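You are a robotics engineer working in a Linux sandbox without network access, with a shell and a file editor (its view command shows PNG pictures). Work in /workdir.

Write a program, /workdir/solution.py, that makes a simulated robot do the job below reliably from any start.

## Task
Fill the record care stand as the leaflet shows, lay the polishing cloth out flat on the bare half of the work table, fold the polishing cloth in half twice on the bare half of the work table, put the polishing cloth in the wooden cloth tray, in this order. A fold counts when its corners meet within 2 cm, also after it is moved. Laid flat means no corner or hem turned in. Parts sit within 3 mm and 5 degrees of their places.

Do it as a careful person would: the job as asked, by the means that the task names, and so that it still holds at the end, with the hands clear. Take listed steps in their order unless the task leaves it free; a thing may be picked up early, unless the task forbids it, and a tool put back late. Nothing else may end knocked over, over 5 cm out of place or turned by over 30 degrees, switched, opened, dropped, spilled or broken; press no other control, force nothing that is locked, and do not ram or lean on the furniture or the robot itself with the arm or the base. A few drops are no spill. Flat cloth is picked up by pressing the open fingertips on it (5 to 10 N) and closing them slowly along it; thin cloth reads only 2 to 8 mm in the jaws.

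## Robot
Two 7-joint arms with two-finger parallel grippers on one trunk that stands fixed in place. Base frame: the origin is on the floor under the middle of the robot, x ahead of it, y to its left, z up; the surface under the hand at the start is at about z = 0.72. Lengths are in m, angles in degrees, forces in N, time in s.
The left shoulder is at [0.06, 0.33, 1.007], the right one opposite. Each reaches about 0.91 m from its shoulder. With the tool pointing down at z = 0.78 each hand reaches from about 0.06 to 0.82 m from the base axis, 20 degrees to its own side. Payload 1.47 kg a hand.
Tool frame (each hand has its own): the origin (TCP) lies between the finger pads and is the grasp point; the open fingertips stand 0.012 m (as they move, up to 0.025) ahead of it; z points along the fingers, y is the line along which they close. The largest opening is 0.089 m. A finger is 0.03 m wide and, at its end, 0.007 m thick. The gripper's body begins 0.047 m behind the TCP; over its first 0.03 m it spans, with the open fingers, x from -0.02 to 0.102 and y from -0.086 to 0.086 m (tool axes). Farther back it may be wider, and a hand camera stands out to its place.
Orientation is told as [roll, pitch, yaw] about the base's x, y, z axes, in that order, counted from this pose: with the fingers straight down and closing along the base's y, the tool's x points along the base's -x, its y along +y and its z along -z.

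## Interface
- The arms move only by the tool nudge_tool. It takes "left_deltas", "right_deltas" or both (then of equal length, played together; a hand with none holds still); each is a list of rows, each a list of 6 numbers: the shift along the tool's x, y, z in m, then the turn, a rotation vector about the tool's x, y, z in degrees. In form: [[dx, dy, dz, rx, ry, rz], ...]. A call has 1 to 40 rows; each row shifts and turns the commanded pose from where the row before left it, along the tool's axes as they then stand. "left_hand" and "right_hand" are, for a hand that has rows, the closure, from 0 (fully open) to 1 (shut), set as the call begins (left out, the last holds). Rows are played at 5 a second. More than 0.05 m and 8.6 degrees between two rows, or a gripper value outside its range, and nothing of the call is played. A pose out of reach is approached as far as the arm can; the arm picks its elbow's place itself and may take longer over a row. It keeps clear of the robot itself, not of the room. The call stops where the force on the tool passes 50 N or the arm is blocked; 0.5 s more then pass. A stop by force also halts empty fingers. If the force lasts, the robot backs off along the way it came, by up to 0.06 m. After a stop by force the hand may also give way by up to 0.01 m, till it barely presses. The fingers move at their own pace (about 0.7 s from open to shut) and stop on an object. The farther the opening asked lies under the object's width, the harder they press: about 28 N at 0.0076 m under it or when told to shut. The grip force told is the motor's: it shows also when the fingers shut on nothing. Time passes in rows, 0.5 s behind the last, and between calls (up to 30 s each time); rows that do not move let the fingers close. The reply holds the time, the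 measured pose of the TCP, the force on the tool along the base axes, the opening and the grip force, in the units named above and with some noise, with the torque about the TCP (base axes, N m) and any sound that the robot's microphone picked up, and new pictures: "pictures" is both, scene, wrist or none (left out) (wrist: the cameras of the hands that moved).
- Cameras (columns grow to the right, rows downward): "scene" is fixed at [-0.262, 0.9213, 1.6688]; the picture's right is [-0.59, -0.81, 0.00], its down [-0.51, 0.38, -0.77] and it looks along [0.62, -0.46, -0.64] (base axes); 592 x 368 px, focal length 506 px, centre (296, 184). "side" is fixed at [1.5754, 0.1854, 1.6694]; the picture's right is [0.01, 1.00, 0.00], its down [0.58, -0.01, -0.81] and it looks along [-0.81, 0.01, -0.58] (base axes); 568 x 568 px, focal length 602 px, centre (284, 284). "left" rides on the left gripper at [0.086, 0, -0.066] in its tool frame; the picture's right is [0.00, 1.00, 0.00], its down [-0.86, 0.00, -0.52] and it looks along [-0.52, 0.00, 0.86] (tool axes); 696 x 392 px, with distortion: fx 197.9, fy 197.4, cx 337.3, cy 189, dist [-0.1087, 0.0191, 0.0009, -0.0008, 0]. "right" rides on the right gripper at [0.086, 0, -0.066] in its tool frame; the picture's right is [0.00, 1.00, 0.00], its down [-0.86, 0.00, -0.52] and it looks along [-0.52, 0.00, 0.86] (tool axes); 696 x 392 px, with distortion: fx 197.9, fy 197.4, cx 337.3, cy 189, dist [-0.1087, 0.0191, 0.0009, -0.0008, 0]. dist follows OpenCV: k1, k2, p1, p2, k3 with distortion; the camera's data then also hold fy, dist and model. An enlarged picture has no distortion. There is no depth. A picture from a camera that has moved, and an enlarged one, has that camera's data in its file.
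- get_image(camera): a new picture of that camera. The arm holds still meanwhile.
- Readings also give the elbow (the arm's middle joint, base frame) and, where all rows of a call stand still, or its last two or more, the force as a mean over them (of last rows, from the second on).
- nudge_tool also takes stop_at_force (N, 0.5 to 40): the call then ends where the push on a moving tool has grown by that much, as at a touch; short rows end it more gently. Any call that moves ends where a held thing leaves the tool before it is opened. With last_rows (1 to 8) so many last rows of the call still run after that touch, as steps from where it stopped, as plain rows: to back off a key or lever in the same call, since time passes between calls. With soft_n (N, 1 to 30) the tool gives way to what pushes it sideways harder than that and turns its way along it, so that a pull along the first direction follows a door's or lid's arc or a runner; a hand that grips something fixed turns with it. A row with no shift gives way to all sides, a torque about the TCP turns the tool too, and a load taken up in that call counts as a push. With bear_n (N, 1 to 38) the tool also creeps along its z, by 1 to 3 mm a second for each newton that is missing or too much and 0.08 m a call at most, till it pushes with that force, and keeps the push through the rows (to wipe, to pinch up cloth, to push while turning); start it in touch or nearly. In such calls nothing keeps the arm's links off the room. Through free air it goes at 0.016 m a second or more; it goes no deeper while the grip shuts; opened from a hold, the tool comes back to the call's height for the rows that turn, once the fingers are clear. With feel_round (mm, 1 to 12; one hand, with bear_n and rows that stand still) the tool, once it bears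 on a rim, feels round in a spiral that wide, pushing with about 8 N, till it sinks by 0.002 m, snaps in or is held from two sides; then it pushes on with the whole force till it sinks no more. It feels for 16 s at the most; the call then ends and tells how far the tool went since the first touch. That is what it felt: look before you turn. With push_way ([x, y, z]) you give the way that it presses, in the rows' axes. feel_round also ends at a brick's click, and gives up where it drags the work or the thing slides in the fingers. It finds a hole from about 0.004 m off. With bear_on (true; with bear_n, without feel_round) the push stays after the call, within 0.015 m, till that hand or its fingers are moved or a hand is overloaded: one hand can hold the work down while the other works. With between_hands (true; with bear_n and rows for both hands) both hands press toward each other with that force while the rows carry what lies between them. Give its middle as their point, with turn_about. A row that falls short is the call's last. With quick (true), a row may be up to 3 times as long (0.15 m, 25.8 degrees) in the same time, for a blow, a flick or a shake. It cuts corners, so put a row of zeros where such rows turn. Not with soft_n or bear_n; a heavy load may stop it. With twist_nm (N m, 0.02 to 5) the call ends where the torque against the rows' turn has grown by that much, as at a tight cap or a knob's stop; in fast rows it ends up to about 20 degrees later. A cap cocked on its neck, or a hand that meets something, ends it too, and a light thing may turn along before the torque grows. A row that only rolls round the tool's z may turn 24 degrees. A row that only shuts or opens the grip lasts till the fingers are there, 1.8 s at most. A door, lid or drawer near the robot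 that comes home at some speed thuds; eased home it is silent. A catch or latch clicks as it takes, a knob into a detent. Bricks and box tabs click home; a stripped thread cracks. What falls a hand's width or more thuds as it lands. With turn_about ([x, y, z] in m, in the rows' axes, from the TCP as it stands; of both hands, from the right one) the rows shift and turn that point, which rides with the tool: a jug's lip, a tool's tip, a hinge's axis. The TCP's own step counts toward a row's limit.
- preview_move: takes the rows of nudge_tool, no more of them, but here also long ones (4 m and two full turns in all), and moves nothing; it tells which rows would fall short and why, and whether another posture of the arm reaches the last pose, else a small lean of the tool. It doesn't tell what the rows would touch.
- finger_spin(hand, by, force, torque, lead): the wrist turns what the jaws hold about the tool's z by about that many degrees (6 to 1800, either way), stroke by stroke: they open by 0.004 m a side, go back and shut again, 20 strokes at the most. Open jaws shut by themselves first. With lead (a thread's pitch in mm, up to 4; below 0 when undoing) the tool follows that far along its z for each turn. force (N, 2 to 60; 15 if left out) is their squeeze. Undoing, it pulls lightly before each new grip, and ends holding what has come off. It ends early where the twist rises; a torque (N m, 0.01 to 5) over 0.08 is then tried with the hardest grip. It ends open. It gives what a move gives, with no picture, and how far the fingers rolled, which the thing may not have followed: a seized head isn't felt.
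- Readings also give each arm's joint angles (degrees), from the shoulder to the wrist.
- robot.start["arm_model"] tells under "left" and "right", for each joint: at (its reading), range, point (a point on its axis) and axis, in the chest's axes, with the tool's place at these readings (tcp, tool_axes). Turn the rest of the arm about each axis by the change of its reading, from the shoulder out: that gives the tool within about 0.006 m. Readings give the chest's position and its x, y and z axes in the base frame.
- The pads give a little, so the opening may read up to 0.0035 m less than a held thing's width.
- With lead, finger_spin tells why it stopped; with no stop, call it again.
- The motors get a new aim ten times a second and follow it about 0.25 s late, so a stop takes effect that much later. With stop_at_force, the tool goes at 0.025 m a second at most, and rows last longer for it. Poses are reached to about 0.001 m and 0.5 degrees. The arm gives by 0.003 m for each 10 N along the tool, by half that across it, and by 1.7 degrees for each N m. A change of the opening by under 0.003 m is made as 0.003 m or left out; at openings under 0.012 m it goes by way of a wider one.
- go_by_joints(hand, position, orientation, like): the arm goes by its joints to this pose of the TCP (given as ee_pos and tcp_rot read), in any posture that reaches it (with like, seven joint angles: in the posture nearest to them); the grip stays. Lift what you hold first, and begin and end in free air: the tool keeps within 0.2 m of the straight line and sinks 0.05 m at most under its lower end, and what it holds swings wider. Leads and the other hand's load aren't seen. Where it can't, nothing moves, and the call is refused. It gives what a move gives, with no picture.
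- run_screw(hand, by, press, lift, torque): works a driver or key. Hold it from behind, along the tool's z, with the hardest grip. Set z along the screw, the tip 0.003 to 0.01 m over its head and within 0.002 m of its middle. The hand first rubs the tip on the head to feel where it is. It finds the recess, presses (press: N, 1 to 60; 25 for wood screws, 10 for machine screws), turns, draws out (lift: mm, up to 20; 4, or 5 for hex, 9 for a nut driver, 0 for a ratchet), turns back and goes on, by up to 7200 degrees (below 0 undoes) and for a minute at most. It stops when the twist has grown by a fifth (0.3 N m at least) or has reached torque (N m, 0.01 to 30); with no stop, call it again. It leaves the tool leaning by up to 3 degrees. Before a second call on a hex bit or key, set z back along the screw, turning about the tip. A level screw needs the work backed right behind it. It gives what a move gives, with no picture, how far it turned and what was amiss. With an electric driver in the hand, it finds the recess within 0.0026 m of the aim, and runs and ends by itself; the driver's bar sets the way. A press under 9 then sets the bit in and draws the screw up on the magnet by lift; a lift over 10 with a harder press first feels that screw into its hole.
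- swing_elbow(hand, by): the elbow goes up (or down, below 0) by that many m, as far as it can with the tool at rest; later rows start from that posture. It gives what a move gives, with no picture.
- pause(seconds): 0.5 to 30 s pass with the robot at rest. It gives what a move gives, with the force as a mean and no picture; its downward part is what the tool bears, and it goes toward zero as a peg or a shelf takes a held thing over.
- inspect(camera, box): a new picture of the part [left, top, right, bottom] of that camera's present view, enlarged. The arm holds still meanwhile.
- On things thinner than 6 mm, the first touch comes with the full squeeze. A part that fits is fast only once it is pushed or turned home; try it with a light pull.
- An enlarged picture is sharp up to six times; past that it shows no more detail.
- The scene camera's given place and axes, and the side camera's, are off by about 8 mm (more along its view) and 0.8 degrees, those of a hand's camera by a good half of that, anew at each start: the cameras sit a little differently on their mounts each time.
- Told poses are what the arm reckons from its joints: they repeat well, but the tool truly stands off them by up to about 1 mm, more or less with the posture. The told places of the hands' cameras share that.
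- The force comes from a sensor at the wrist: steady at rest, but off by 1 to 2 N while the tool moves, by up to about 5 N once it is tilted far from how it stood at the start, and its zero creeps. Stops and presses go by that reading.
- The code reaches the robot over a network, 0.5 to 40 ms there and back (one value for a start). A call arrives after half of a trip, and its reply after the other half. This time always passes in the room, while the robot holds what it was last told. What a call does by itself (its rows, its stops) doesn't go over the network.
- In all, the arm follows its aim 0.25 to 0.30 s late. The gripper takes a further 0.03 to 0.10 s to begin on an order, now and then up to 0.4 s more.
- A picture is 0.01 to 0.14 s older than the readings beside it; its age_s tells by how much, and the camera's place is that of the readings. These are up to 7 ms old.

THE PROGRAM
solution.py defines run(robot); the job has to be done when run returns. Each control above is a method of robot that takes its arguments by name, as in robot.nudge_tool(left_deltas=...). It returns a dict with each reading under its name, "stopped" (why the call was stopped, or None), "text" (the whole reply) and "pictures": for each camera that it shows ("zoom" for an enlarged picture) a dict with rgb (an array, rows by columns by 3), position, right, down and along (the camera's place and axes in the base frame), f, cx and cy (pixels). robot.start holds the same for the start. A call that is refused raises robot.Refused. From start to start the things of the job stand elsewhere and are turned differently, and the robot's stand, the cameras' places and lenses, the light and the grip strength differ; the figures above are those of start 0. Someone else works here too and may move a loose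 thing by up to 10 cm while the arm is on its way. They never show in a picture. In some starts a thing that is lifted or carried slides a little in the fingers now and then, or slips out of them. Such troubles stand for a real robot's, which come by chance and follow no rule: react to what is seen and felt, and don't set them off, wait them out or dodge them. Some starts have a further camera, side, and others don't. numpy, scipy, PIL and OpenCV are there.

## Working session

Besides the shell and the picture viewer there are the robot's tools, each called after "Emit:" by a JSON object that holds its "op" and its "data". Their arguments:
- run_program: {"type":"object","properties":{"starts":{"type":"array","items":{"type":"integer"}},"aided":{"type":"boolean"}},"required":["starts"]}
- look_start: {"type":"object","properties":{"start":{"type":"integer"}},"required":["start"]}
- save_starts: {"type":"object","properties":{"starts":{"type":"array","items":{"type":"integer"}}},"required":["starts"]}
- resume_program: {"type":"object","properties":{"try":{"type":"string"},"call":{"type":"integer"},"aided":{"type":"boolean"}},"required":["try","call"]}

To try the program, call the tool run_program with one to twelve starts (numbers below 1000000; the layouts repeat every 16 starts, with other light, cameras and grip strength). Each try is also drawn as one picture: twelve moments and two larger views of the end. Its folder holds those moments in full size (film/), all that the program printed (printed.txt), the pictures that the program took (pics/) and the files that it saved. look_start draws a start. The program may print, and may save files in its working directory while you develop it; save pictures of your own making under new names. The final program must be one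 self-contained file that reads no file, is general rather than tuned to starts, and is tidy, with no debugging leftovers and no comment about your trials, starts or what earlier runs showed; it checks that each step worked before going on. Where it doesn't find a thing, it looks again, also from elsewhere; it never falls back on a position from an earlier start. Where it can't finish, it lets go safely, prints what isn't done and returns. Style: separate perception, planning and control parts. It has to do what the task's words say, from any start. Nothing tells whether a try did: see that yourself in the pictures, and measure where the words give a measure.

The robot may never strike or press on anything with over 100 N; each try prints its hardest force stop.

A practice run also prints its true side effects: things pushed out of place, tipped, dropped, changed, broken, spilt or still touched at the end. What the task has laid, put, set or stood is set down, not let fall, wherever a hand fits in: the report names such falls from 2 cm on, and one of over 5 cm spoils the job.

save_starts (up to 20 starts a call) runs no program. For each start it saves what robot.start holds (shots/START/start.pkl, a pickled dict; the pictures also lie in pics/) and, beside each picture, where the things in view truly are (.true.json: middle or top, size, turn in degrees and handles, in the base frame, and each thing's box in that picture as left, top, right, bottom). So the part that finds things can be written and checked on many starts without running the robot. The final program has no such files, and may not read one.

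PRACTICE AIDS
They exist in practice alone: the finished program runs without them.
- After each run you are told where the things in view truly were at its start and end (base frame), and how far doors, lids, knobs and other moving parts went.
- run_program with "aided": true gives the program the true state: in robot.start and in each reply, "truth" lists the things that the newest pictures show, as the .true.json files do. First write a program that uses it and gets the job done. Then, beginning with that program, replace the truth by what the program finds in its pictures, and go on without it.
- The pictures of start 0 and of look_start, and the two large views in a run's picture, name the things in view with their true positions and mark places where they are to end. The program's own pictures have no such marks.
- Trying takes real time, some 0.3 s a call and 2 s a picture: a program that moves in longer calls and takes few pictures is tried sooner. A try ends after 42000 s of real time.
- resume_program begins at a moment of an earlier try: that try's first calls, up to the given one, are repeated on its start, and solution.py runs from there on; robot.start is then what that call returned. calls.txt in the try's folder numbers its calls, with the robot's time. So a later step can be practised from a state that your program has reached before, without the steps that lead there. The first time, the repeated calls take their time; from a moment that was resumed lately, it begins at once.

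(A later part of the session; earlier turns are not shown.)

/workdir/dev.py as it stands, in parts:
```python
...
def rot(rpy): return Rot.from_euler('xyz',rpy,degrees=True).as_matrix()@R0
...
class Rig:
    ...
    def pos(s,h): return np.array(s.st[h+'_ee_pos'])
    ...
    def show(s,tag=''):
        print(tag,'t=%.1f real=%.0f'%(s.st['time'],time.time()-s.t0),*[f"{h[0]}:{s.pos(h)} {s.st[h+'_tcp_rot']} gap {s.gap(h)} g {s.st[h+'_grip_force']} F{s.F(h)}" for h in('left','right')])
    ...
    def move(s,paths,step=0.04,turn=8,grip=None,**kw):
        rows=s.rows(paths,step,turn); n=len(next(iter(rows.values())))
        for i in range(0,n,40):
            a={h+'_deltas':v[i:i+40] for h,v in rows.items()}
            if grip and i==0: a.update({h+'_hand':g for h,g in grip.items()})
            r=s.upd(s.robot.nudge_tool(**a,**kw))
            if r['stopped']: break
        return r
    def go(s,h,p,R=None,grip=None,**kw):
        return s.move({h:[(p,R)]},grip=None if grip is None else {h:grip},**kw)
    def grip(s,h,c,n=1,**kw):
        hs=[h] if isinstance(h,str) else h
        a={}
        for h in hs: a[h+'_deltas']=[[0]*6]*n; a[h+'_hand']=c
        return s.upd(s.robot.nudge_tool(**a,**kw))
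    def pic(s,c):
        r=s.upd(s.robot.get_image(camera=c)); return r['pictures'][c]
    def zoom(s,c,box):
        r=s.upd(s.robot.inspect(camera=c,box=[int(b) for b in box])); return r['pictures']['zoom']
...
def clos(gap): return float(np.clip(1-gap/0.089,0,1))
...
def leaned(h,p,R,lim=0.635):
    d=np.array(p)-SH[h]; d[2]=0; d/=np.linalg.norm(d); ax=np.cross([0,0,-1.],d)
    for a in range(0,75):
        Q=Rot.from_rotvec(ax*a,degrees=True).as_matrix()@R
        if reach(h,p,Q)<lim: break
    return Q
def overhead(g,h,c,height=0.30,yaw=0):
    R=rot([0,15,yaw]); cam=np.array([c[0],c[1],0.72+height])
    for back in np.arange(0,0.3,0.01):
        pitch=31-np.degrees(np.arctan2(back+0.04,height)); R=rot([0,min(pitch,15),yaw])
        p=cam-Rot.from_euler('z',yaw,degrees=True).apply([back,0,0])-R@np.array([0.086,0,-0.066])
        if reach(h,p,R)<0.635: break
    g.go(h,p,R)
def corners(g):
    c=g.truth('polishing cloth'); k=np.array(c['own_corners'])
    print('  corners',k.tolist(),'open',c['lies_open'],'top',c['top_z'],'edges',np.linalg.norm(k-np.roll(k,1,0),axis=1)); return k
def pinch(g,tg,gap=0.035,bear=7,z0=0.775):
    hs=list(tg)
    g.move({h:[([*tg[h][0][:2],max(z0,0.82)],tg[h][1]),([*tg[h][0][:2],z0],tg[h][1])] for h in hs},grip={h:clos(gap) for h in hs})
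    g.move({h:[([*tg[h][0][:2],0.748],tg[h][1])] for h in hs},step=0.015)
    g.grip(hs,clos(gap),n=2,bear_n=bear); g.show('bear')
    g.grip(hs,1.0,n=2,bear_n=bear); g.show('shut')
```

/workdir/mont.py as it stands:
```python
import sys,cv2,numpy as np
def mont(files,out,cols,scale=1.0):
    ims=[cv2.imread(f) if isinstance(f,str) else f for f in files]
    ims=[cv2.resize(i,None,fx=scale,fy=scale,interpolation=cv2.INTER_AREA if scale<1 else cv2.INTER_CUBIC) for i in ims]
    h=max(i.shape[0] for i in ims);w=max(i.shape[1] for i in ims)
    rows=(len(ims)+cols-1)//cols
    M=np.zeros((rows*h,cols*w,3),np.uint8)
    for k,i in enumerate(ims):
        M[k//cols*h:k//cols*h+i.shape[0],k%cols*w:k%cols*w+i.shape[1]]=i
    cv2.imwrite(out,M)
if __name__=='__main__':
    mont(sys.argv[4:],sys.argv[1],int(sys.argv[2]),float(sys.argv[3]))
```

View /workdir/v/a.png

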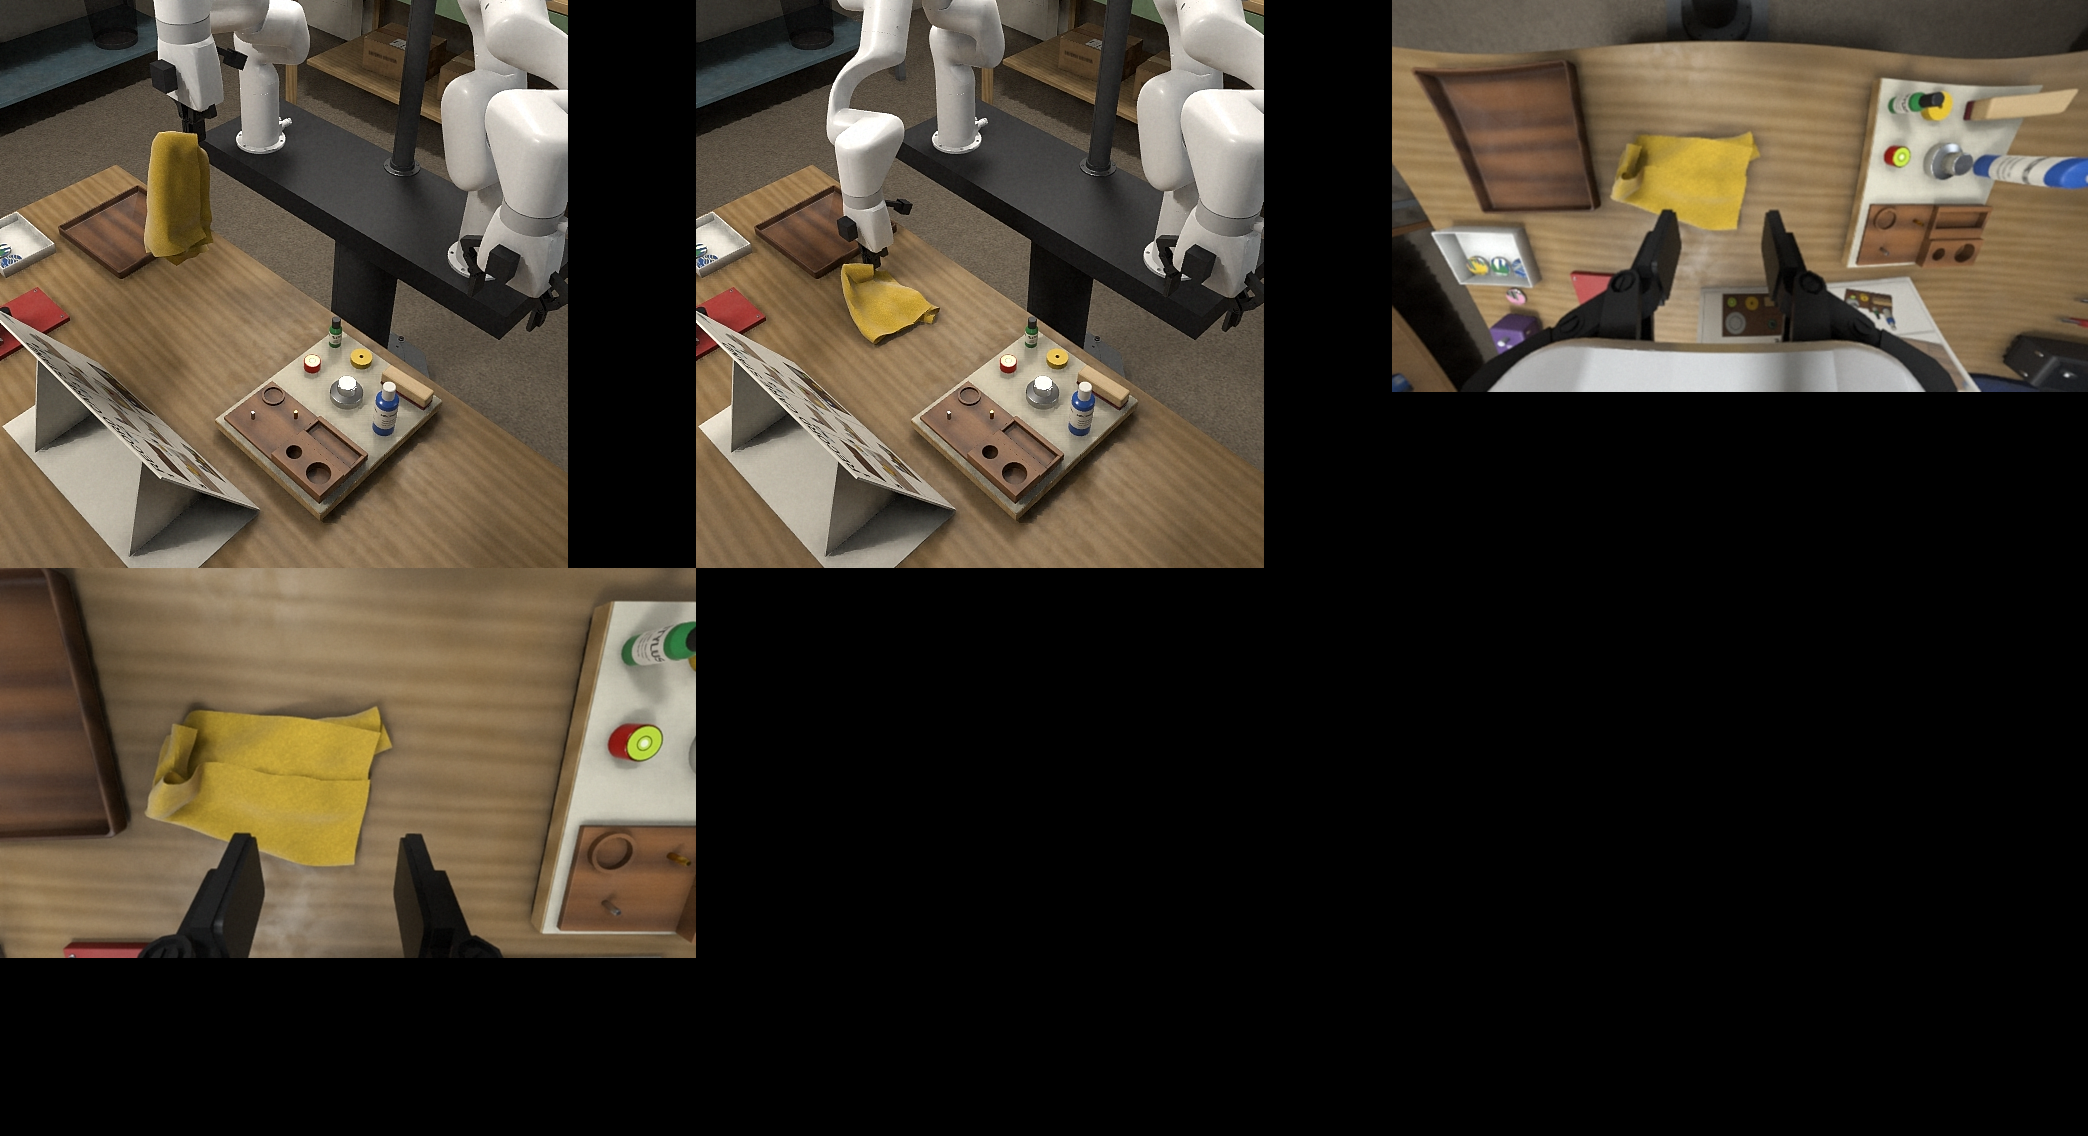

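```bash
cd /workdir; cat > solution.py <<'E'
import sys; sys.path.insert(0,'/workdir')
from dev import *
def run(robot):
    g=Rig(robot); k=corners(g)
    g.go('left',[0.40,0.55,1.0],rot([0,0,0]))
    overhead(g,'right',[0.55,0.08],0.25); g.zoom('right',[220,60,460,260])
    d=np.array([-0.8,0.6])
    p=k[1][:2]+0.016*d
    pinch(g,{'right':(p,rot([0,0,-37]))},gap=0.03)
    g.pic('right')
    pts=[[*p,0.85],[0.56,0.05,1.0],[0.52,0.05,1.2]]
    g.move({'right':[(p,leaned('right',p,rot([0,0,0]))) for p in pts]},step=0.04); g.show(); g.pic('side'); corners(g)
    g.go('left',[0.45,0.38,1.0],rot([-70,0,0])@Rot.from_euler('z',90,degrees=True).as_matrix()); g.show(); g.pic('left'); corners(g)
E
```

```text
(no output)
```

Emit:
{"op": "run_program", "data": {"starts": [9], "aided": true}}

```text
start 9: the program ran to its end; ended at 18 s after 12 calls; force stops 0; side effects: rc cloth is still touched; picture: runs/005_start9/film.png
truly, at the start (base frame, m): record wash bottle middle [0.53, 0.465, 0.8], turned -90.0 degrees; stylus fluid vial middle [0.45, 0.285, 0.78], turned -90.0 degrees; record weight middle [0.525, 0.38, 0.766], turned -90.0 degrees; single adaptor middle [0.448, 0.346, 0.754], turned -90.0 degrees; velvet record brush middle [0.447, 0.446, 0.763], turned -86.0 degrees; bubble level middle [0.52, 0.295, 0.757], turned -90.0 degrees; polishing cloth middle [0.554, 0.084, 0.742], its own corners [[0.574, 0.063, 0.721], [0.636, 0.018, 0.725], [0.55, 0.124, 0.721], [0.448, 0.106, 0.721]], 21% lying open; bare half of the work table top [0.65, 0.31, 0.72], turned -90.0 degrees; tray top [0.507, -0.275, 0.725], turned -88.0 degrees; cream care board middle [0.565, 0.38, 0.734], turned -90.0 degrees; record care stand middle [0.65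, 0.38, 0.76], turned -90.0 degrees
truly, at the end (base frame, m): record wash bottle middle [0.53, 0.465, 0.8], turned -90.0 degrees; stylus fluid vial middle [0.45, 0.285, 0.78], turned -90.0 degrees; record weight middle [0.525, 0.38, 0.766], turned -90.0 degrees; single adaptor middle [0.448, 0.346, 0.754], turned -90.0 degrees; velvet record brush middle [0.447, 0.446, 0.763], turned -86.0 degrees; bubble level middle [0.52, 0.295, 0.757], turned -90.0 degrees; polishing cloth middle [0.496, 0.052, 0.99], its own corners [[0.521, 0.074, 0.91], [0.526, 0.057, 1.141], [0.462, 0.053, 0.924], [0.517, 0.059, 0.801]], 14% lying open; bare half of the work table top [0.65, 0.31, 0.72], turned -90.0 degrees; tray top [0.507, -0.275, 0.725], turned -88.0 degrees; cream care board middle [0.565, 0.38, 0.734], turned -90.0 degrees; record care stand middle [0.65, 0.38, 0.76], turned -90.0 degrees
truly, parts that move: badge press plunger slides from 0 (shut) to 31 (open) mm: -0 at the start, -0 to -0 on the way, -0 at the end; badge die slide slides from 0 (shut) to 100 (open) mm: 0 at the start, 0 to 0 on the way, 0 at the end
  corners [[0.574, 0.063, 0.721], [0.636, 0.018, 0.725], [0.55, 0.124, 0.721], [0.448, 0.106, 0.721]] open 0.21 top 0.793 edges [0.1331 0.0767 0.1366 0.1036]
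bear t=9.4 real=34 l:[0.3997 0.5494 1.0002] [0.0, 0.0, 0.0] gap 0.0889 g 0.0 F[ 0.3  0.2 -0.4] r:[0.6245 0.0285 0.7468] [-0.2, 0.1, -36.6] gap 0.03 g 0.9 F[-1.4 -0.3  6.3]
shut t=10.6 real=43 l:[0.3997 0.5494 1.0002] [0.0, 0.0, 0.0] gap 0.0889 g 0.1 F[ 0.4  0.2 -0.5] r:[0.6249 0.0282 0.7465] [0.0, 0.1, -36.6] gap 0.0016 g 27.9 F[-1.3 -0.9  6.7]
 t=14.4 real=67 l:[0.3999 0.5494 1.    ] [0.0, 0.0, 0.0] gap 0.0889 g 0.1 F[-0.3  0.7 -0.5] r:[0.5183 0.0515 1.1946] [6.7, -8.3, -0.9] gap 0.0016 g 28.0 F[ 0.4 -0.3  0.1]
  corners [[0.517, 0.099, 0.909], [0.53, 0.056, 1.144], [0.514, 0.078, 0.946], [0.541, 0.009, 0.808]] open 0.13 top 1.181 edges [0.1374 0.2393 0.1999 0.1566]
 t=17.8 real=87 l:[0.4506 0.3801 0.9997] [0.1, -69.8, -90.0] gap 0.0889 g 0.0 F[ 0.1  0.1 -0.3] r:[0.5184 0.0512 1.1949] [6.7, -8.3, -0.9] gap 0.0016 g 27.7 F[-0.2 -0.1  0.2]
  corners [[0.521, 0.074, 0.91], [0.526, 0.058, 1.141], [0.462, 0.053, 0.924], [0.517, 0.059, 0.801]] open 0.14 top 1.177 edges [0.1101 0.2316 0.2263 0.1349]
```

```bash
cd /workdir; cat > last.py <<'E'
import sys,glob,cv2,numpy as np,os
# usage: last.py [run] [height] [filter...]  -> v/a.png, packed rows of the run's own pictures
a=sys.argv[1:]
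run=sorted(glob.glob('runs/*'))[-1] if not a or a[0]=='-' else glob.glob('runs/'+a[0]+'*')[0]
H=int(a[1]) if len(a)>1 else 330
fs=sorted(glob.glob(run+'/pics/*.png'))
first=os.path.basename(fs[0])[:3]
fs=[f for f in fs if os.path.basename(f)[:3]!=first]+sorted(f for f in glob.glob(run+'/*.png') if 'film' not in f)
if len(a)>2: fs=[f for f in fs if any(k in os.path.basename(f) for k in a[2:])]
rows=[[]];w=0;W=1800
for f in fs:
    i=cv2.imread(f); i=cv2.resize(i,(int(i.shape[1]*H/i.shape[0]),H),interpolation=cv2.INTER_AREA)
    cv2.putText(i,os.path.basename(f)[:-4],(3,14),0,0.5,(255,255,255),1)
    if w+i.shape[1]>W: rows.append([]);w=0
    rows[-1].append(i);w+=i.shape[1]
rows=[np.hstack(r) for r in rows];W=max(r.shape[1] for r in rows)
cv2.imwrite('v/a.png',np.vstack([np.pad(r,((0,0),(0,W-r.shape[1]),(0,0))) for r in rows]));print(run,len(fs))
E
python3 last.py - 390
```

```text
runs/005_start9 4
```

View /workdir/v/a.png

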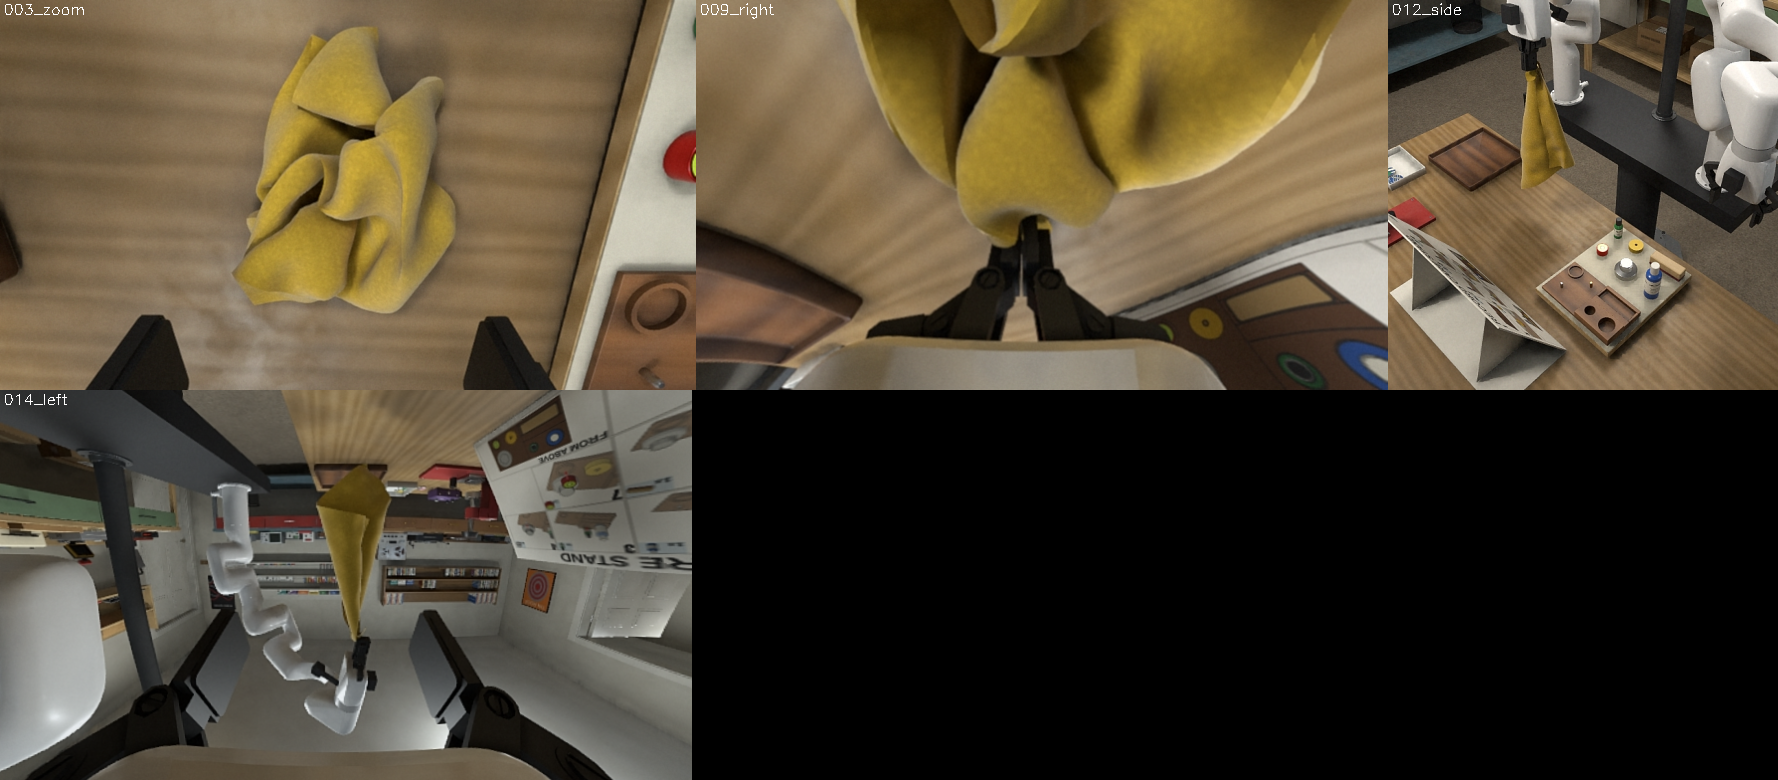

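```bash
cd /workdir; cat > solution.py <<'E'
import sys; sys.path.insert(0,'/workdir')
from dev import *
def run(robot):
    g=Rig(robot)
    g.go('left',[0.40,0.55,1.0],rot([0,0,0]))
    pts=[[0.52,0.20,1.14],[0.52,0.20,1.125],[0.52,0.15,1.085],[0.52,0.08,1.02],[0.52,-0.02,0.92],[0.52,-0.10,0.82],[0.52,-0.15,0.775]]
    g.move({'right':[(p,leaned('right',p,rot([0,0,0]))) for p in pts[:2]]},step=0.035); g.show(); g.pic('side'); corners(g)
    g.move({'right':[(p,leaned('right',p,rot([0,0,0]))) for p in pts[2:]]},step=0.035); g.show(); g.pic('side'); corners(g)
    overhead(g,'left',[0.52,0.15],0.3); g.zoom('left',[150,40,490,300])
E
```

```text
(no output)
```

Emit:
{"op": "resume_program", "data": {"try": "005_start9", "call": 12, "aided": true}}

```text
start 9: the program ran to its end; ended at 31 s after 7 calls; force stops 0; side effects: rc cloth is still touched; picture: runs/006_start9/film.png
truly, at the start (base frame, m): record wash bottle middle [0.53, 0.465, 0.8], turned -90.0 degrees; stylus fluid vial middle [0.45, 0.285, 0.78], turned -90.0 degrees; record weight middle [0.525, 0.38, 0.766], turned -90.0 degrees; single adaptor middle [0.448, 0.346, 0.754], turned -90.0 degrees; velvet record brush middle [0.447, 0.446, 0.763], turned -86.0 degrees; bubble level middle [0.52, 0.295, 0.757], turned -90.0 degrees; polishing cloth middle [0.554, 0.084, 0.742], its own corners [[0.574, 0.063, 0.721], [0.636, 0.018, 0.725], [0.55, 0.124, 0.721], [0.448, 0.106, 0.721]], 21% lying open; bare half of the work table top [0.65, 0.31, 0.72], turned -90.0 degrees; tray top [0.507, -0.275, 0.725], turned -88.0 degrees; cream care board middle [0.565, 0.38, 0.734], turned -90.0 degrees; record care stand middle [0.65, 0.38, 0.76], turned -90.0 degrees
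truly, at the end (base frame, m): record wash bottle middle [0.53, 0.465, 0.8], turned -90.0 degrees; stylus fluid vial middle [0.45, 0.285, 0.78], turned -90.0 degrees; record weight middle [0.525, 0.38, 0.766], turned -90.0 degrees; single adaptor middle [0.448, 0.346, 0.754], turned -90.0 degrees; velvet record brush middle [0.447, 0.446, 0.763], turned -86.0 degrees; bubble level middle [0.52, 0.295, 0.757], turned -90.0 degrees; polishing cloth middle [0.514, 0.001, 0.732], its own corners [[0.541, 0.095, 0.737], [0.527, -0.128, 0.739], [0.459, 0.034, 0.726], [0.537, 0.18, 0.732]], 40% lying open; bare half of the work table top [0.65, 0.31, 0.72], turned -90.0 degrees; tray top [0.507, -0.275, 0.725], turned -88.0 degrees; wooden cloth tray middle [0.507, -0.275, 0.731], turned -88.0 degrees; cream care board middle [0.565, 0.38, 0.734], turned -90.0 degrees; leaflet middle [0.866, 0.215, 0.853], turned -89.0 degrees; record care stand middle [0.65, 0.38, 0.76], turned -90.0 degrees; pin badge middle [0.748, -0.36, 0.727], turned -97.0 degrees; badge tray middle [0.72, -0.41, 0.732], turned -90.0 degrees; pin badge middle [0.747, -0.41, 0.727], turned -96.0 degrees
truly, parts that move: badge press plunger slides from 0 (shut) to 31 (open) mm: -0 at the start, -0 to -0 on the way, -0 at the end; badge die slide slides from 0 (shut) to 100 (open) mm: 0 at the start, 0 to 0 on the way, 0 at the end
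 t=23.0 real=28 l:[0.4002 0.5503 1.0003] [0.1, 0.0, -0.1] gap 0.0889 g 0.0 F[-0.1  0.1 -0.2] r:[0.5199 0.2004 1.1249] [15.5, -13.2, -1.7] gap 0.0016 g 27.6 F[-0.1  0.3  0.7]
  corners [[0.55, 0.224, 0.842], [0.532, 0.211, 1.073], [0.47, 0.206, 0.85], [0.517, 0.217, 0.73]] open 0.14 top 1.107 edges [0.117  0.2321 0.2315 0.1293]
 t=26.8 real=51 l:[0.4004 0.5501 1.0003] [0.1, 0.0, -0.1] gap 0.0889 g 0.0 F[ 0.4  0.2 -0.3] r:[ 0.5207 -0.1497  0.775 ] [0.0, -0.1, 0.2] gap 0.0016 g 28.4 F[0.2 0.2 0.1]
  corners [[0.541, 0.095, 0.737], [0.527, -0.128, 0.739], [0.459, 0.034, 0.726], [0.537, 0.18, 0.732]] open 0.4 top 0.764 edges [0.0852 0.2234 0.1762 0.1656]
```

```bash
cd /workdir; python3 last.py - 390
```

```text
runs/006_start9 3
```

View /workdir/v/a.png

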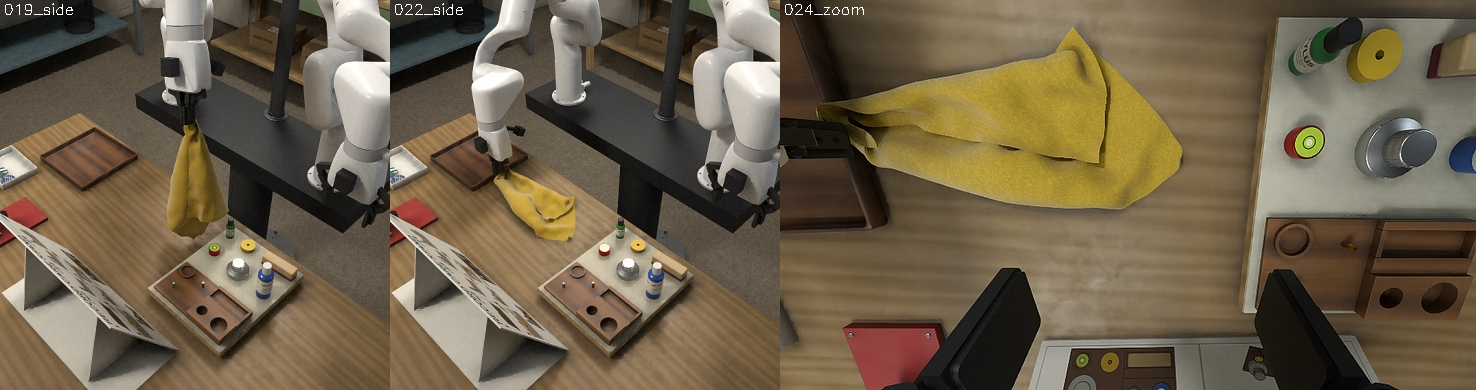

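```bash
cd /workdir; cat >> dev.py <<'E'
def proj(pic,P):
    P=np.atleast_2d(P)-np.array(pic['position']); x=P@np.array(pic['right']);y=P@np.array(pic['down']);z=P@np.array(pic['along'])
    x=x/z;y=y/z
    if 'dist' in pic:
        k1,k2,p1,p2,k3=pic['dist']; r=x*x+y*y; s=1+k1*r+k2*r*r+k3*r**3
        x,y=x*s+2*p1*x*y+p2*(r+2*x*x),y*s+p1*(r+2*y*y)+2*p2*x*y
    return np.c_[pic['f']*x+pic['cx'],pic.get('fy',pic['f'])*y+pic['cy']]
def load(f):
    import json
    p=json.load(open(f[:-4]+'.json')); p['rgb']=cv2.imread(f)[...,::-1].copy(); return p
def mark(pic,P,name):
    im=pic['rgb'][...,::-1].copy()
    for i,u in enumerate(proj(pic,P)):
        u=tuple(int(round(float(np.clip(a,-9999,9999)))) for a in u); cv2.circle(im,u,4,(0,0,255),1); cv2.putText(im,str(i),(u[0]+4,u[1]-4),0,0.5,(255,0,0),1)
    cv2.imwrite(name,im); return im
E
python3 -c "
from dev import *
from mont import mont
a=mark(load('runs/006_start9/pics/024_zoom.png'),[[0.541, 0.095, 0.737], [0.527, -0.128, 0.739], [0.459, 0.034, 0.726], [0.537, 0.18, 0.732]],'v/t.png')
b=mark(load('runs/005_start9/pics/014_left.png'),[[0.521, 0.074, 0.91], [0.526, 0.058, 1.141], [0.462, 0.053, 0.924], [0.517, 0.059, 0.801]],'v/t.png')
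c=mark(load('runs/005_start9/pics/003_zoom.png'),[[0.574, 0.063, 0.721], [0.636, 0.018, 0.725], [0.55, 0.124, 0.721], [0.448, 0.106, 0.721]],'v/t.png')
b=cv2.resize(b[50:310,250:450],None,fx=2.2,fy=2.2,interpolation=cv2.INTER_CUBIC)
a=cv2.resize(a[:260,:450],None,fx=2.2,fy=2.2,interpolation=cv2.INTER_CUBIC)
c=cv2.resize(c[:330,200:480],(int(280*572/330),572),interpolation=cv2.INTER_CUBIC)
cv2.imwrite('v/a.png',np.hstack([a,b,c]))
"
```

```text
(no output)
```

View /workdir/v/a.png

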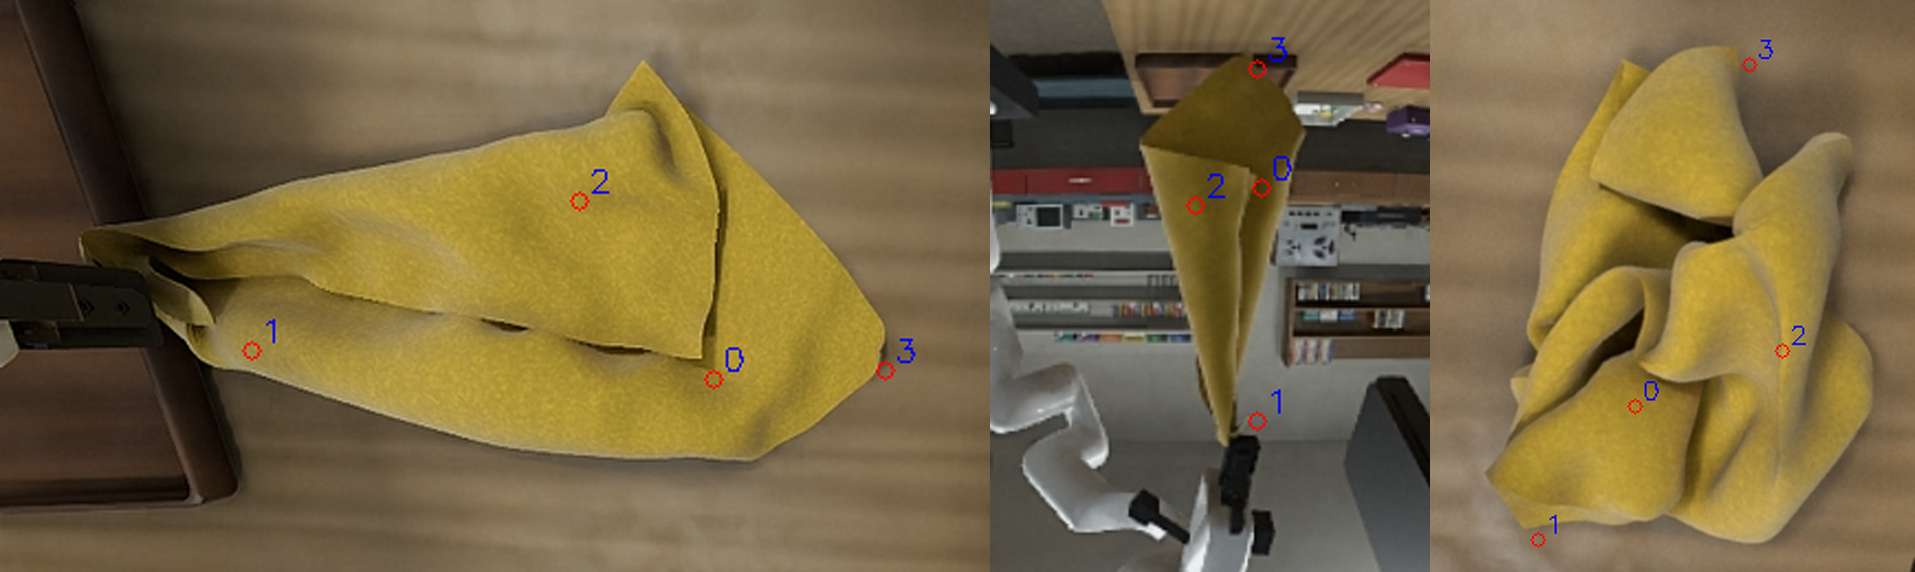

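```bash
cd /workdir; cat >> dev.py <<'E'
def unproj(pic,uv,z):
    uv=np.atleast_2d(np.array(uv,float)); x=np.c_[(uv[:,0]-pic['cx'])/pic['f'],(uv[:,1]-pic['cy'])/pic.get('fy',pic['f'])]
    if 'dist' in pic: x=cv2.undistortPoints(x[:,None],np.eye(3),np.array(pic['dist']))[:,0]
    d=x[:,:1]*np.array(pic['right'])+x[:,1:]*np.array(pic['down'])+np.array(pic['along']); c=np.array(pic['position'])
    return c+d*((z-c[2])/d[:,2])[:,None]
def both(g,pts,half,Rl=None,Rr=None,**kw):
    Rl=rot([0,0,0]) if Rl is None else Rl; Rr=rot([0,0,0]) if Rr is None else Rr
    o=np.array([0,half,0])
    return g.move({'left':[(np.array(p)+o,leaned('left',np.array(p)+o,Rl)) for p in pts],'right':[(np.array(p)-o,leaned('right',np.array(p)-o,Rr)) for p in pts]},**kw)
E
cat > solution.py <<'E'
import sys; sys.path.insert(0,'/workdir')
from dev import *
def run(robot):
    g=Rig(robot)
    P=unproj(load('/workdir/runs/006_start9/pics/024_zoom.png'),[297,37],0.725)[0]; print(P)
    p=P[:2]+[0.014,0]
    pinch(g,{'left':(p,rot([0,0,0]))},gap=0.03)
    both(g,[[0.48,0.0,0.85],[0.46,0.05,1.06]],0.115); g.show(); g.pic('side'); corners(g)
    both(g,[[0.46,0.05,1.06]],0.19,stop_at_force=3,step=0.005); g.show(); g.pic('side'); corners(g)
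    half=(g.pos('left')[1]-g.pos('right')[1])/2-0.003
    both(g,[[0.40,0.05,1.06],[0.40,0.05,1.03],[0.47,0.05,0.98],[0.57,0.05,0.88],[0.68,0.05,0.77]],half,step=0.035); g.show(); g.pic('side'); corners(g)
    g.grip(['left','right'],clos(0.04),n=2)
    both(g,[[0.68,0.05,0.85]],half)
    g.go('right',[0.4,-0.3,1.0],rot([0,0,0]))
    overhead(g,'left',[0.55,0.08],0.36); g.zoom('left',[150,40,490,300]); corners(g)
E
```

```text
(no output)
```

Emit:
{"op": "resume_program", "data": {"try": "006_start9", "call": 19, "aided": true}}

```text
start 9: the program ran to its end; ended at 54 s after 15 calls; force stops 0; side effects: none; picture: runs/007_start9/film.png
truly, at the start (base frame, m): record wash bottle middle [0.53, 0.465, 0.8], turned -90.0 degrees; stylus fluid vial middle [0.45, 0.285, 0.78], turned -90.0 degrees; record weight middle [0.525, 0.38, 0.766], turned -90.0 degrees; single adaptor middle [0.448, 0.346, 0.754], turned -90.0 degrees; velvet record brush middle [0.447, 0.446, 0.763], turned -86.0 degrees; bubble level middle [0.52, 0.295, 0.757], turned -90.0 degrees; polishing cloth middle [0.554, 0.084, 0.742], its own corners [[0.574, 0.063, 0.721], [0.636, 0.018, 0.725], [0.55, 0.124, 0.721], [0.448, 0.106, 0.721]], 21% lying open; bare half of the work table top [0.65, 0.31, 0.72], turned -90.0 degrees; tray top [0.507, -0.275, 0.725], turned -88.0 degrees; cream care board middle [0.565, 0.38, 0.734], turned -90.0 degrees; record care stand middle [0.65, 0.38, 0.76], turned -90.0 degrees
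truly, at the end (base frame, m): record wash bottle middle [0.53, 0.465, 0.8], turned -90.0 degrees; stylus fluid vial middle [0.45, 0.285, 0.78], turned -90.0 degrees; record weight middle [0.525, 0.38, 0.766], turned -90.0 degrees; single adaptor middle [0.448, 0.346, 0.754], turned -90.0 degrees; velvet record brush middle [0.447, 0.446, 0.763], turned -86.0 degrees; bubble level middle [0.52, 0.295, 0.757], turned -90.0 degrees; polishing cloth middle [0.641, 0.039, 0.726], its own corners [[0.715, 0.123, 0.721], [0.664, -0.101, 0.749], [0.461, -0.039, 0.726], [0.6, 0.236, 0.721]], 66% lying open; bare half of the work table top [0.65, 0.31, 0.72], turned -90.0 degrees; tray top [0.507, -0.275, 0.725], turned -88.0 degrees; wooden cloth tray middle [0.507, -0.275, 0.731], turned -88.0 degrees; leaflet middle [0.866, 0.215, 0.853], turned -89.0 degrees; cream care board middle [0.565, 0.38, 0.734], turned -90.0 degrees; record care stand middle [0.65, 0.38, 0.76], turned -90.0 degrees; badge tray middle [0.72, -0.41, 0.732], turned -90.0 degrees; badge press plunger middle [0.92, -0.19, 0.857], slid to -0.0 (shut 0.0, open 0.031); pin badge middle [0.748, -0.36, 0.727], turned -97.0 degrees
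truly, parts that move: badge die slide slides from 0 (shut) to 100 (open) mm: 0 at the start, 0 to 0 on the way, 0 at the end; badge press plunger slides from 0 (shut) to 31 (open) mm: -0 at the start, -0 to -0 on the way, -0 at the end
[0.41   0.0732 0.725 ]
bear t=35.9 real=29 l:[0.425  0.0732 0.7461] [0.1, -0.2, 0.3] gap 0.0304 g 1.0 F[-2.7  1.1 10.5] r:[ 0.5204 -0.1499  0.7752] [0.0, -0.1, 0.2] gap 0.0016 g 27.5 F[ 0.1 -0.1  0. ]
shut t=38.1 real=45 l:[0.4249 0.0732 0.746 ] [-0.5, -0.5, 0.1] gap 0.0016 g 27.8 F[-1.6  0.3  6.6] r:[ 0.5204 -0.1499  0.7752] [0.0, -0.1, 0.2] gap 0.0016 g 28.4 F[0.1 0.2 0.1]
 t=40.7 real=65 l:[0.461  0.164  1.0575] [0.3, 0.5, -0.1] gap 0.0016 g 27.5 F[ 0.1  0.2 -0.8] r:[ 0.4609 -0.0651  1.0597] [0.1, 0.2, -0.3] gap 0.0016 g 27.5 F[ 0.2 -0.5 -0.1]
  corners [[0.516, 0.17, 0.952], [0.465, -0.055, 1.01], [0.443, -0.024, 0.784], [0.452, 0.213, 0.895]] open 0.18 top 1.049 edges [0.0959 0.2379 0.2292 0.2619]
  STOP stopped in row 10 (left hand): the force on the tool changed by as much as was asked; the commanded pose now lies on the row's line, as far along as the tool got
 t=43.2 real=83 l:[0.461  0.1992 1.0579] [0.2, 0.5, -0.2] gap 0.0016 g 27.3 F[-0.7 -2.4  0.3] r:[ 0.4611 -0.1004  1.0598] [0.5, 0.2, -0.2] gap 0.0016 g 28.0 F[ 0.1  2.6 -0.2]
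  corners [[0.524, 0.132, 0.98], [0.467, -0.101, 1.008], [0.447, -0.04, 0.79], [0.443, 0.225, 0.876]] open 0.15 top 1.055 edges [0.1613 0.2415 0.2273 0.2786]
 t=47.0 real=110 l:[0.6817 0.1963 0.7718] [-0.3, -0.1, 0.2] gap 0.0016 g 27.7 F[-0.4 -1.3  0.5] r:[ 0.6805 -0.0983  0.7711] [-0.3, -0.2, 0.3] gap 0.0016 g 27.9 F[0.2 1.3 0.3]
  corners [[0.731, 0.148, 0.721], [0.69, -0.105, 0.724], [0.473, -0.037, 0.726], [0.583, 0.238, 0.721]] open 0.61 top 0.767 edges [0.1732 0.2563 0.2274 0.2962]
  corners [[0.715, 0.123, 0.721], [0.664, -0.101, 0.749], [0.461, -0.039, 0.726], [0.6, 0.236, 0.721]] open 0.66 top 0.754 edges [0.1612 0.2314 0.2135 0.3082]
```

```bash
cd /workdir; python3 last.py - 390
```

```text
runs/007_start9 4
```

View /workdir/v/a.png

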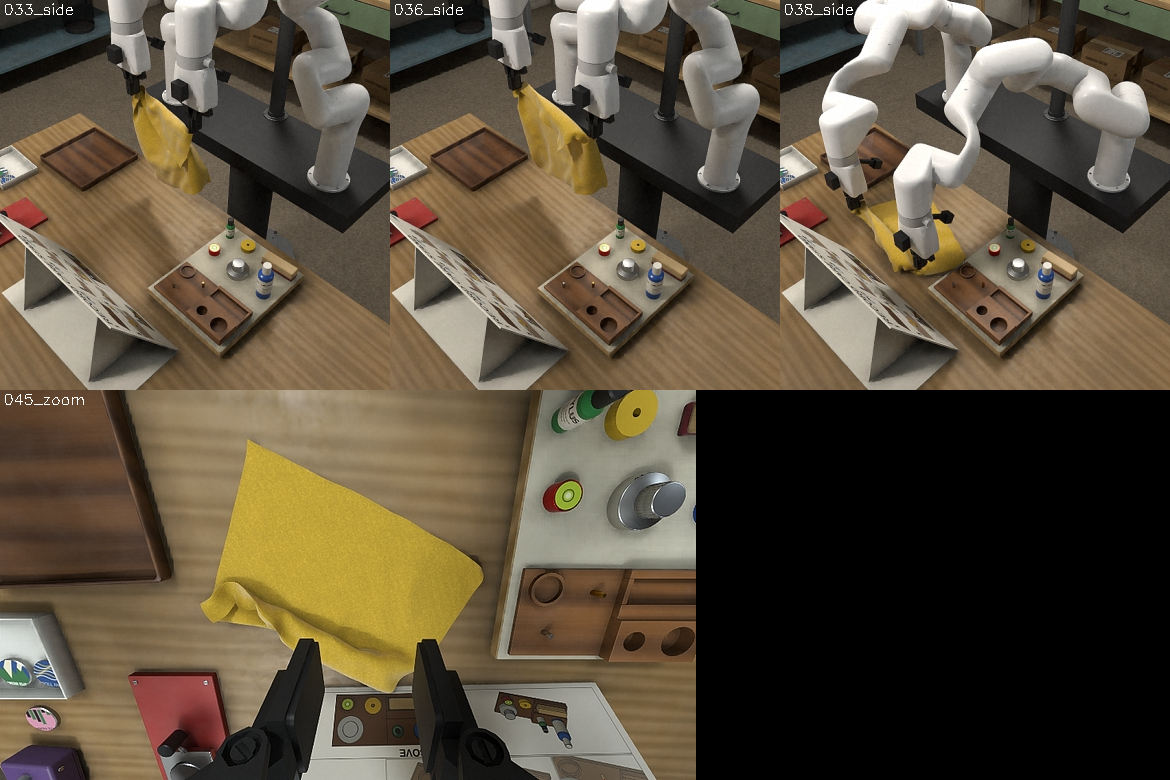

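```bash
cd /workdir; tail -1 runs/007_start9/calls.txt; cat > solution.py <<'E'
import sys; sys.path.insert(0,'/workdir')
from dev import *
def run(robot):
    g=Rig(robot); k=corners(g)
    e=(k[3]-k[2])[:2]; e/=np.linalg.norm(e); n=np.array([e[1],-e[0]]); yaw=np.degrees(np.arctan2(n[1],n[0]))
    pl=k[3][:2]-e*0.018+n*0.012; pr=k[2][:2]+e*0.02+n*0.014
    pinch(g,{'left':(pl,rot([0,0,yaw])),'right':(pr,rot([0,0,yaw]))},gap=0.03)
    g.zoom('left',[240,130,440,330]); g.zoom('right',[240,130,440,330])
    both(g,[[0.5,0.05,0.85],[0.46,0.05,1.09]],0.125); g.show(); g.pic('side'); corners(g)
    both(g,[[0.46,0.05,1.09]],0.19,stop_at_force=2.5,step=0.005); g.show(); g.pic('side'); corners(g)
    half=(g.pos('left')[1]-g.pos('right')[1])/2-0.005
    both(g,[[0.36,0.05,1.09],[0.36,0.05,1.06],[0.45,0.05,1.0],[0.57,0.05,0.88],[0.68,0.05,0.765],[0.70,0.05,0.752]],half,step=0.035); g.show(); g.pic('side'); corners(g)
    g.grip(['left','right'],clos(0.04),n=2)
    both(g,[[0.70,0.05,0.85]],half)
    g.go('right',[0.4,-0.3,1.0],rot([0,0,0]))
    overhead(g,'left',[0.60,0.05],0.36); g.zoom('left',[150,40,490,300]); corners(g)
E
```

```text
34 54.3 s inspect
```

Emit:
{"op": "resume_program", "data": {"try": "007_start9", "call": 34, "aided": true}}

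```text
start 9: the program ran to its end; ended at 83 s after 17 calls; force stops 0; side effects: none; picture: runs/008_start9/film.png
truly, at the start (base frame, m): record wash bottle middle [0.53, 0.465, 0.8], turned -90.0 degrees; stylus fluid vial middle [0.45, 0.285, 0.78], turned -90.0 degrees; record weight middle [0.525, 0.38, 0.766], turned -90.0 degrees; single adaptor middle [0.448, 0.346, 0.754], turned -90.0 degrees; velvet record brush middle [0.447, 0.446, 0.763], turned -86.0 degrees; bubble level middle [0.52, 0.295, 0.757], turned -90.0 degrees; polishing cloth middle [0.554, 0.084, 0.742], its own corners [[0.574, 0.063, 0.721], [0.636, 0.018, 0.725], [0.55, 0.124, 0.721], [0.448, 0.106, 0.721]], 21% lying open; bare half of the work table top [0.65, 0.31, 0.72], turned -90.0 degrees; tray top [0.507, -0.275, 0.725], turned -88.0 degrees; cream care board middle [0.565, 0.38, 0.734], turned -90.0 degrees; record care stand middle [0.65, 0.38, 0.76], turned -90.0 degrees
truly, at the end (base frame, m): record wash bottle middle [0.53, 0.465, 0.8], turned -90.0 degrees; stylus fluid vial middle [0.45, 0.285, 0.78], turned -90.0 degrees; record weight middle [0.525, 0.38, 0.766], turned -90.0 degrees; single adaptor middle [0.448, 0.346, 0.754], turned -90.0 degrees; velvet record brush middle [0.447, 0.446, 0.763], turned -86.0 degrees; bubble level middle [0.52, 0.295, 0.757], turned -90.0 degrees; polishing cloth middle [0.64, 0.04, 0.726], its own corners [[0.715, 0.124, 0.721], [0.663, -0.101, 0.749], [0.465, -0.035, 0.723], [0.598, 0.244, 0.721]], 65% lying open; bare half of the work table top [0.65, 0.31, 0.72], turned -90.0 degrees; tray top [0.507, -0.275, 0.725], turned -88.0 degrees; wooden cloth tray middle [0.507, -0.275, 0.731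], turned -88.0 degrees; leaflet middle [0.866, 0.215, 0.853], turned -89.0 degrees; cream care board middle [0.565, 0.381, 0.734], turned -90.0 degrees; record care stand middle [0.65, 0.381, 0.76], turned -90.0 degrees; badge press plunger middle [0.92, -0.19, 0.857], slid to -0.0 (shut 0.0, open 0.031); badge tray middle [0.72, -0.41, 0.732], turned -90.0 degrees; pin badge middle [0.748, -0.36, 0.727], turned -97.0 degrees
truly, parts that move: badge die slide slides from 0 (shut) to 100 (open) mm: 0 at the start, 0 to 0 on the way, 0 at the end; badge press plunger slides from 0 (shut) to 31 (open) mm: -0 at the start, -0 to -0 on the way, -0 at the end
  corners [[0.715, 0.123, 0.721], [0.664, -0.101, 0.749], [0.461, -0.039, 0.726], [0.6, 0.236, 0.721]] open 0.66 top 0.754 edges [0.1612 0.2314 0.2135 0.3082]
bear t=59.2 real=14 l:[0.6031 0.2147 0.7462] [0.1, -0.2, -26.6] gap 0.0296 g 0.5 F[-1.4  0.   6.4] r:[ 0.4838 -0.0273  0.7459] [0.1, -0.1, -26.9] gap 0.03 g 1.0 F[-1.8 -0.6  7.4]
shut t=65.0 real=55 l:[0.6037 0.2144 0.7458] [0.3, -0.1, -26.7] gap 0.0012 g 1.3 F[-0.3 -0.1  6.3] r:[ 0.484  -0.0272  0.7455] [0.1, -0.1, -26.9] gap 0.0 g 23.1 F[-0.6 -1.1  6.9]
 t=67.8 real=67 l:[0.4609 0.1756 1.0867] [0.0, 0.3, -0.1] gap 0.0008 g 0.0 F[ 0.1  0.3 -0.2] r:[ 0.4587 -0.0758  1.0863] [0.1, 0.1, 0.1] gap 0.0 g 22.5 F[-0.1 -0.1 -0.1]
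  corners [[0.715, 0.124, 0.721], [0.663, -0.101, 0.749], [0.465, -0.035, 0.723], [0.598, 0.244, 0.721]] open 0.65 top 0.754 edges [0.1676 0.2326 0.2103 0.3091]
 t=71.1 real=74 l:[0.4593 0.2405 1.0906] [-0.1, 0.4, -0.1] gap 0.0008 g 0.0 F[-0.3  0.3  0. ] r:[ 0.4604 -0.1395  1.0905] [0.1, 0.2, 0.0] gap 0.0 g 23.1 F[-0.5 -0.1 -0.2]
  corners [[0.715, 0.124, 0.721], [0.663, -0.101, 0.749], [0.465, -0.035, 0.723], [0.598, 0.244, 0.721]] open 0.65 top 0.754 edges [0.1676 0.2326 0.2103 0.3091]
 t=75.6 real=84 l:[0.7018 0.2361 0.7532] [0.3, -0.4, 0.4] gap 0.0008 g 0.0 F[-0.1  0.4 -0.1] r:[ 0.7014 -0.1372  0.7525] [-0.1, -0.2, 0.1] gap 0.0 g 22.7 F[-0.1 -0.1 -0.3]
  corners [[0.715, 0.124, 0.721], [0.663, -0.101, 0.749], [0.465, -0.035, 0.723], [0.598, 0.244, 0.721]] open 0.65 top 0.754 edges [0.1676 0.2326 0.2103 0.3091]
  corners [[0.715, 0.124, 0.721], [0.663, -0.101, 0.749], [0.465, -0.035, 0.723], [0.598, 0.244, 0.721]] open 0.65 top 0.754 edges [0.1676 0.2326 0.2103 0.3091]
```

```bash
cd /workdir; python3 last.py - 330
```

```text
runs/008_start9 6
```

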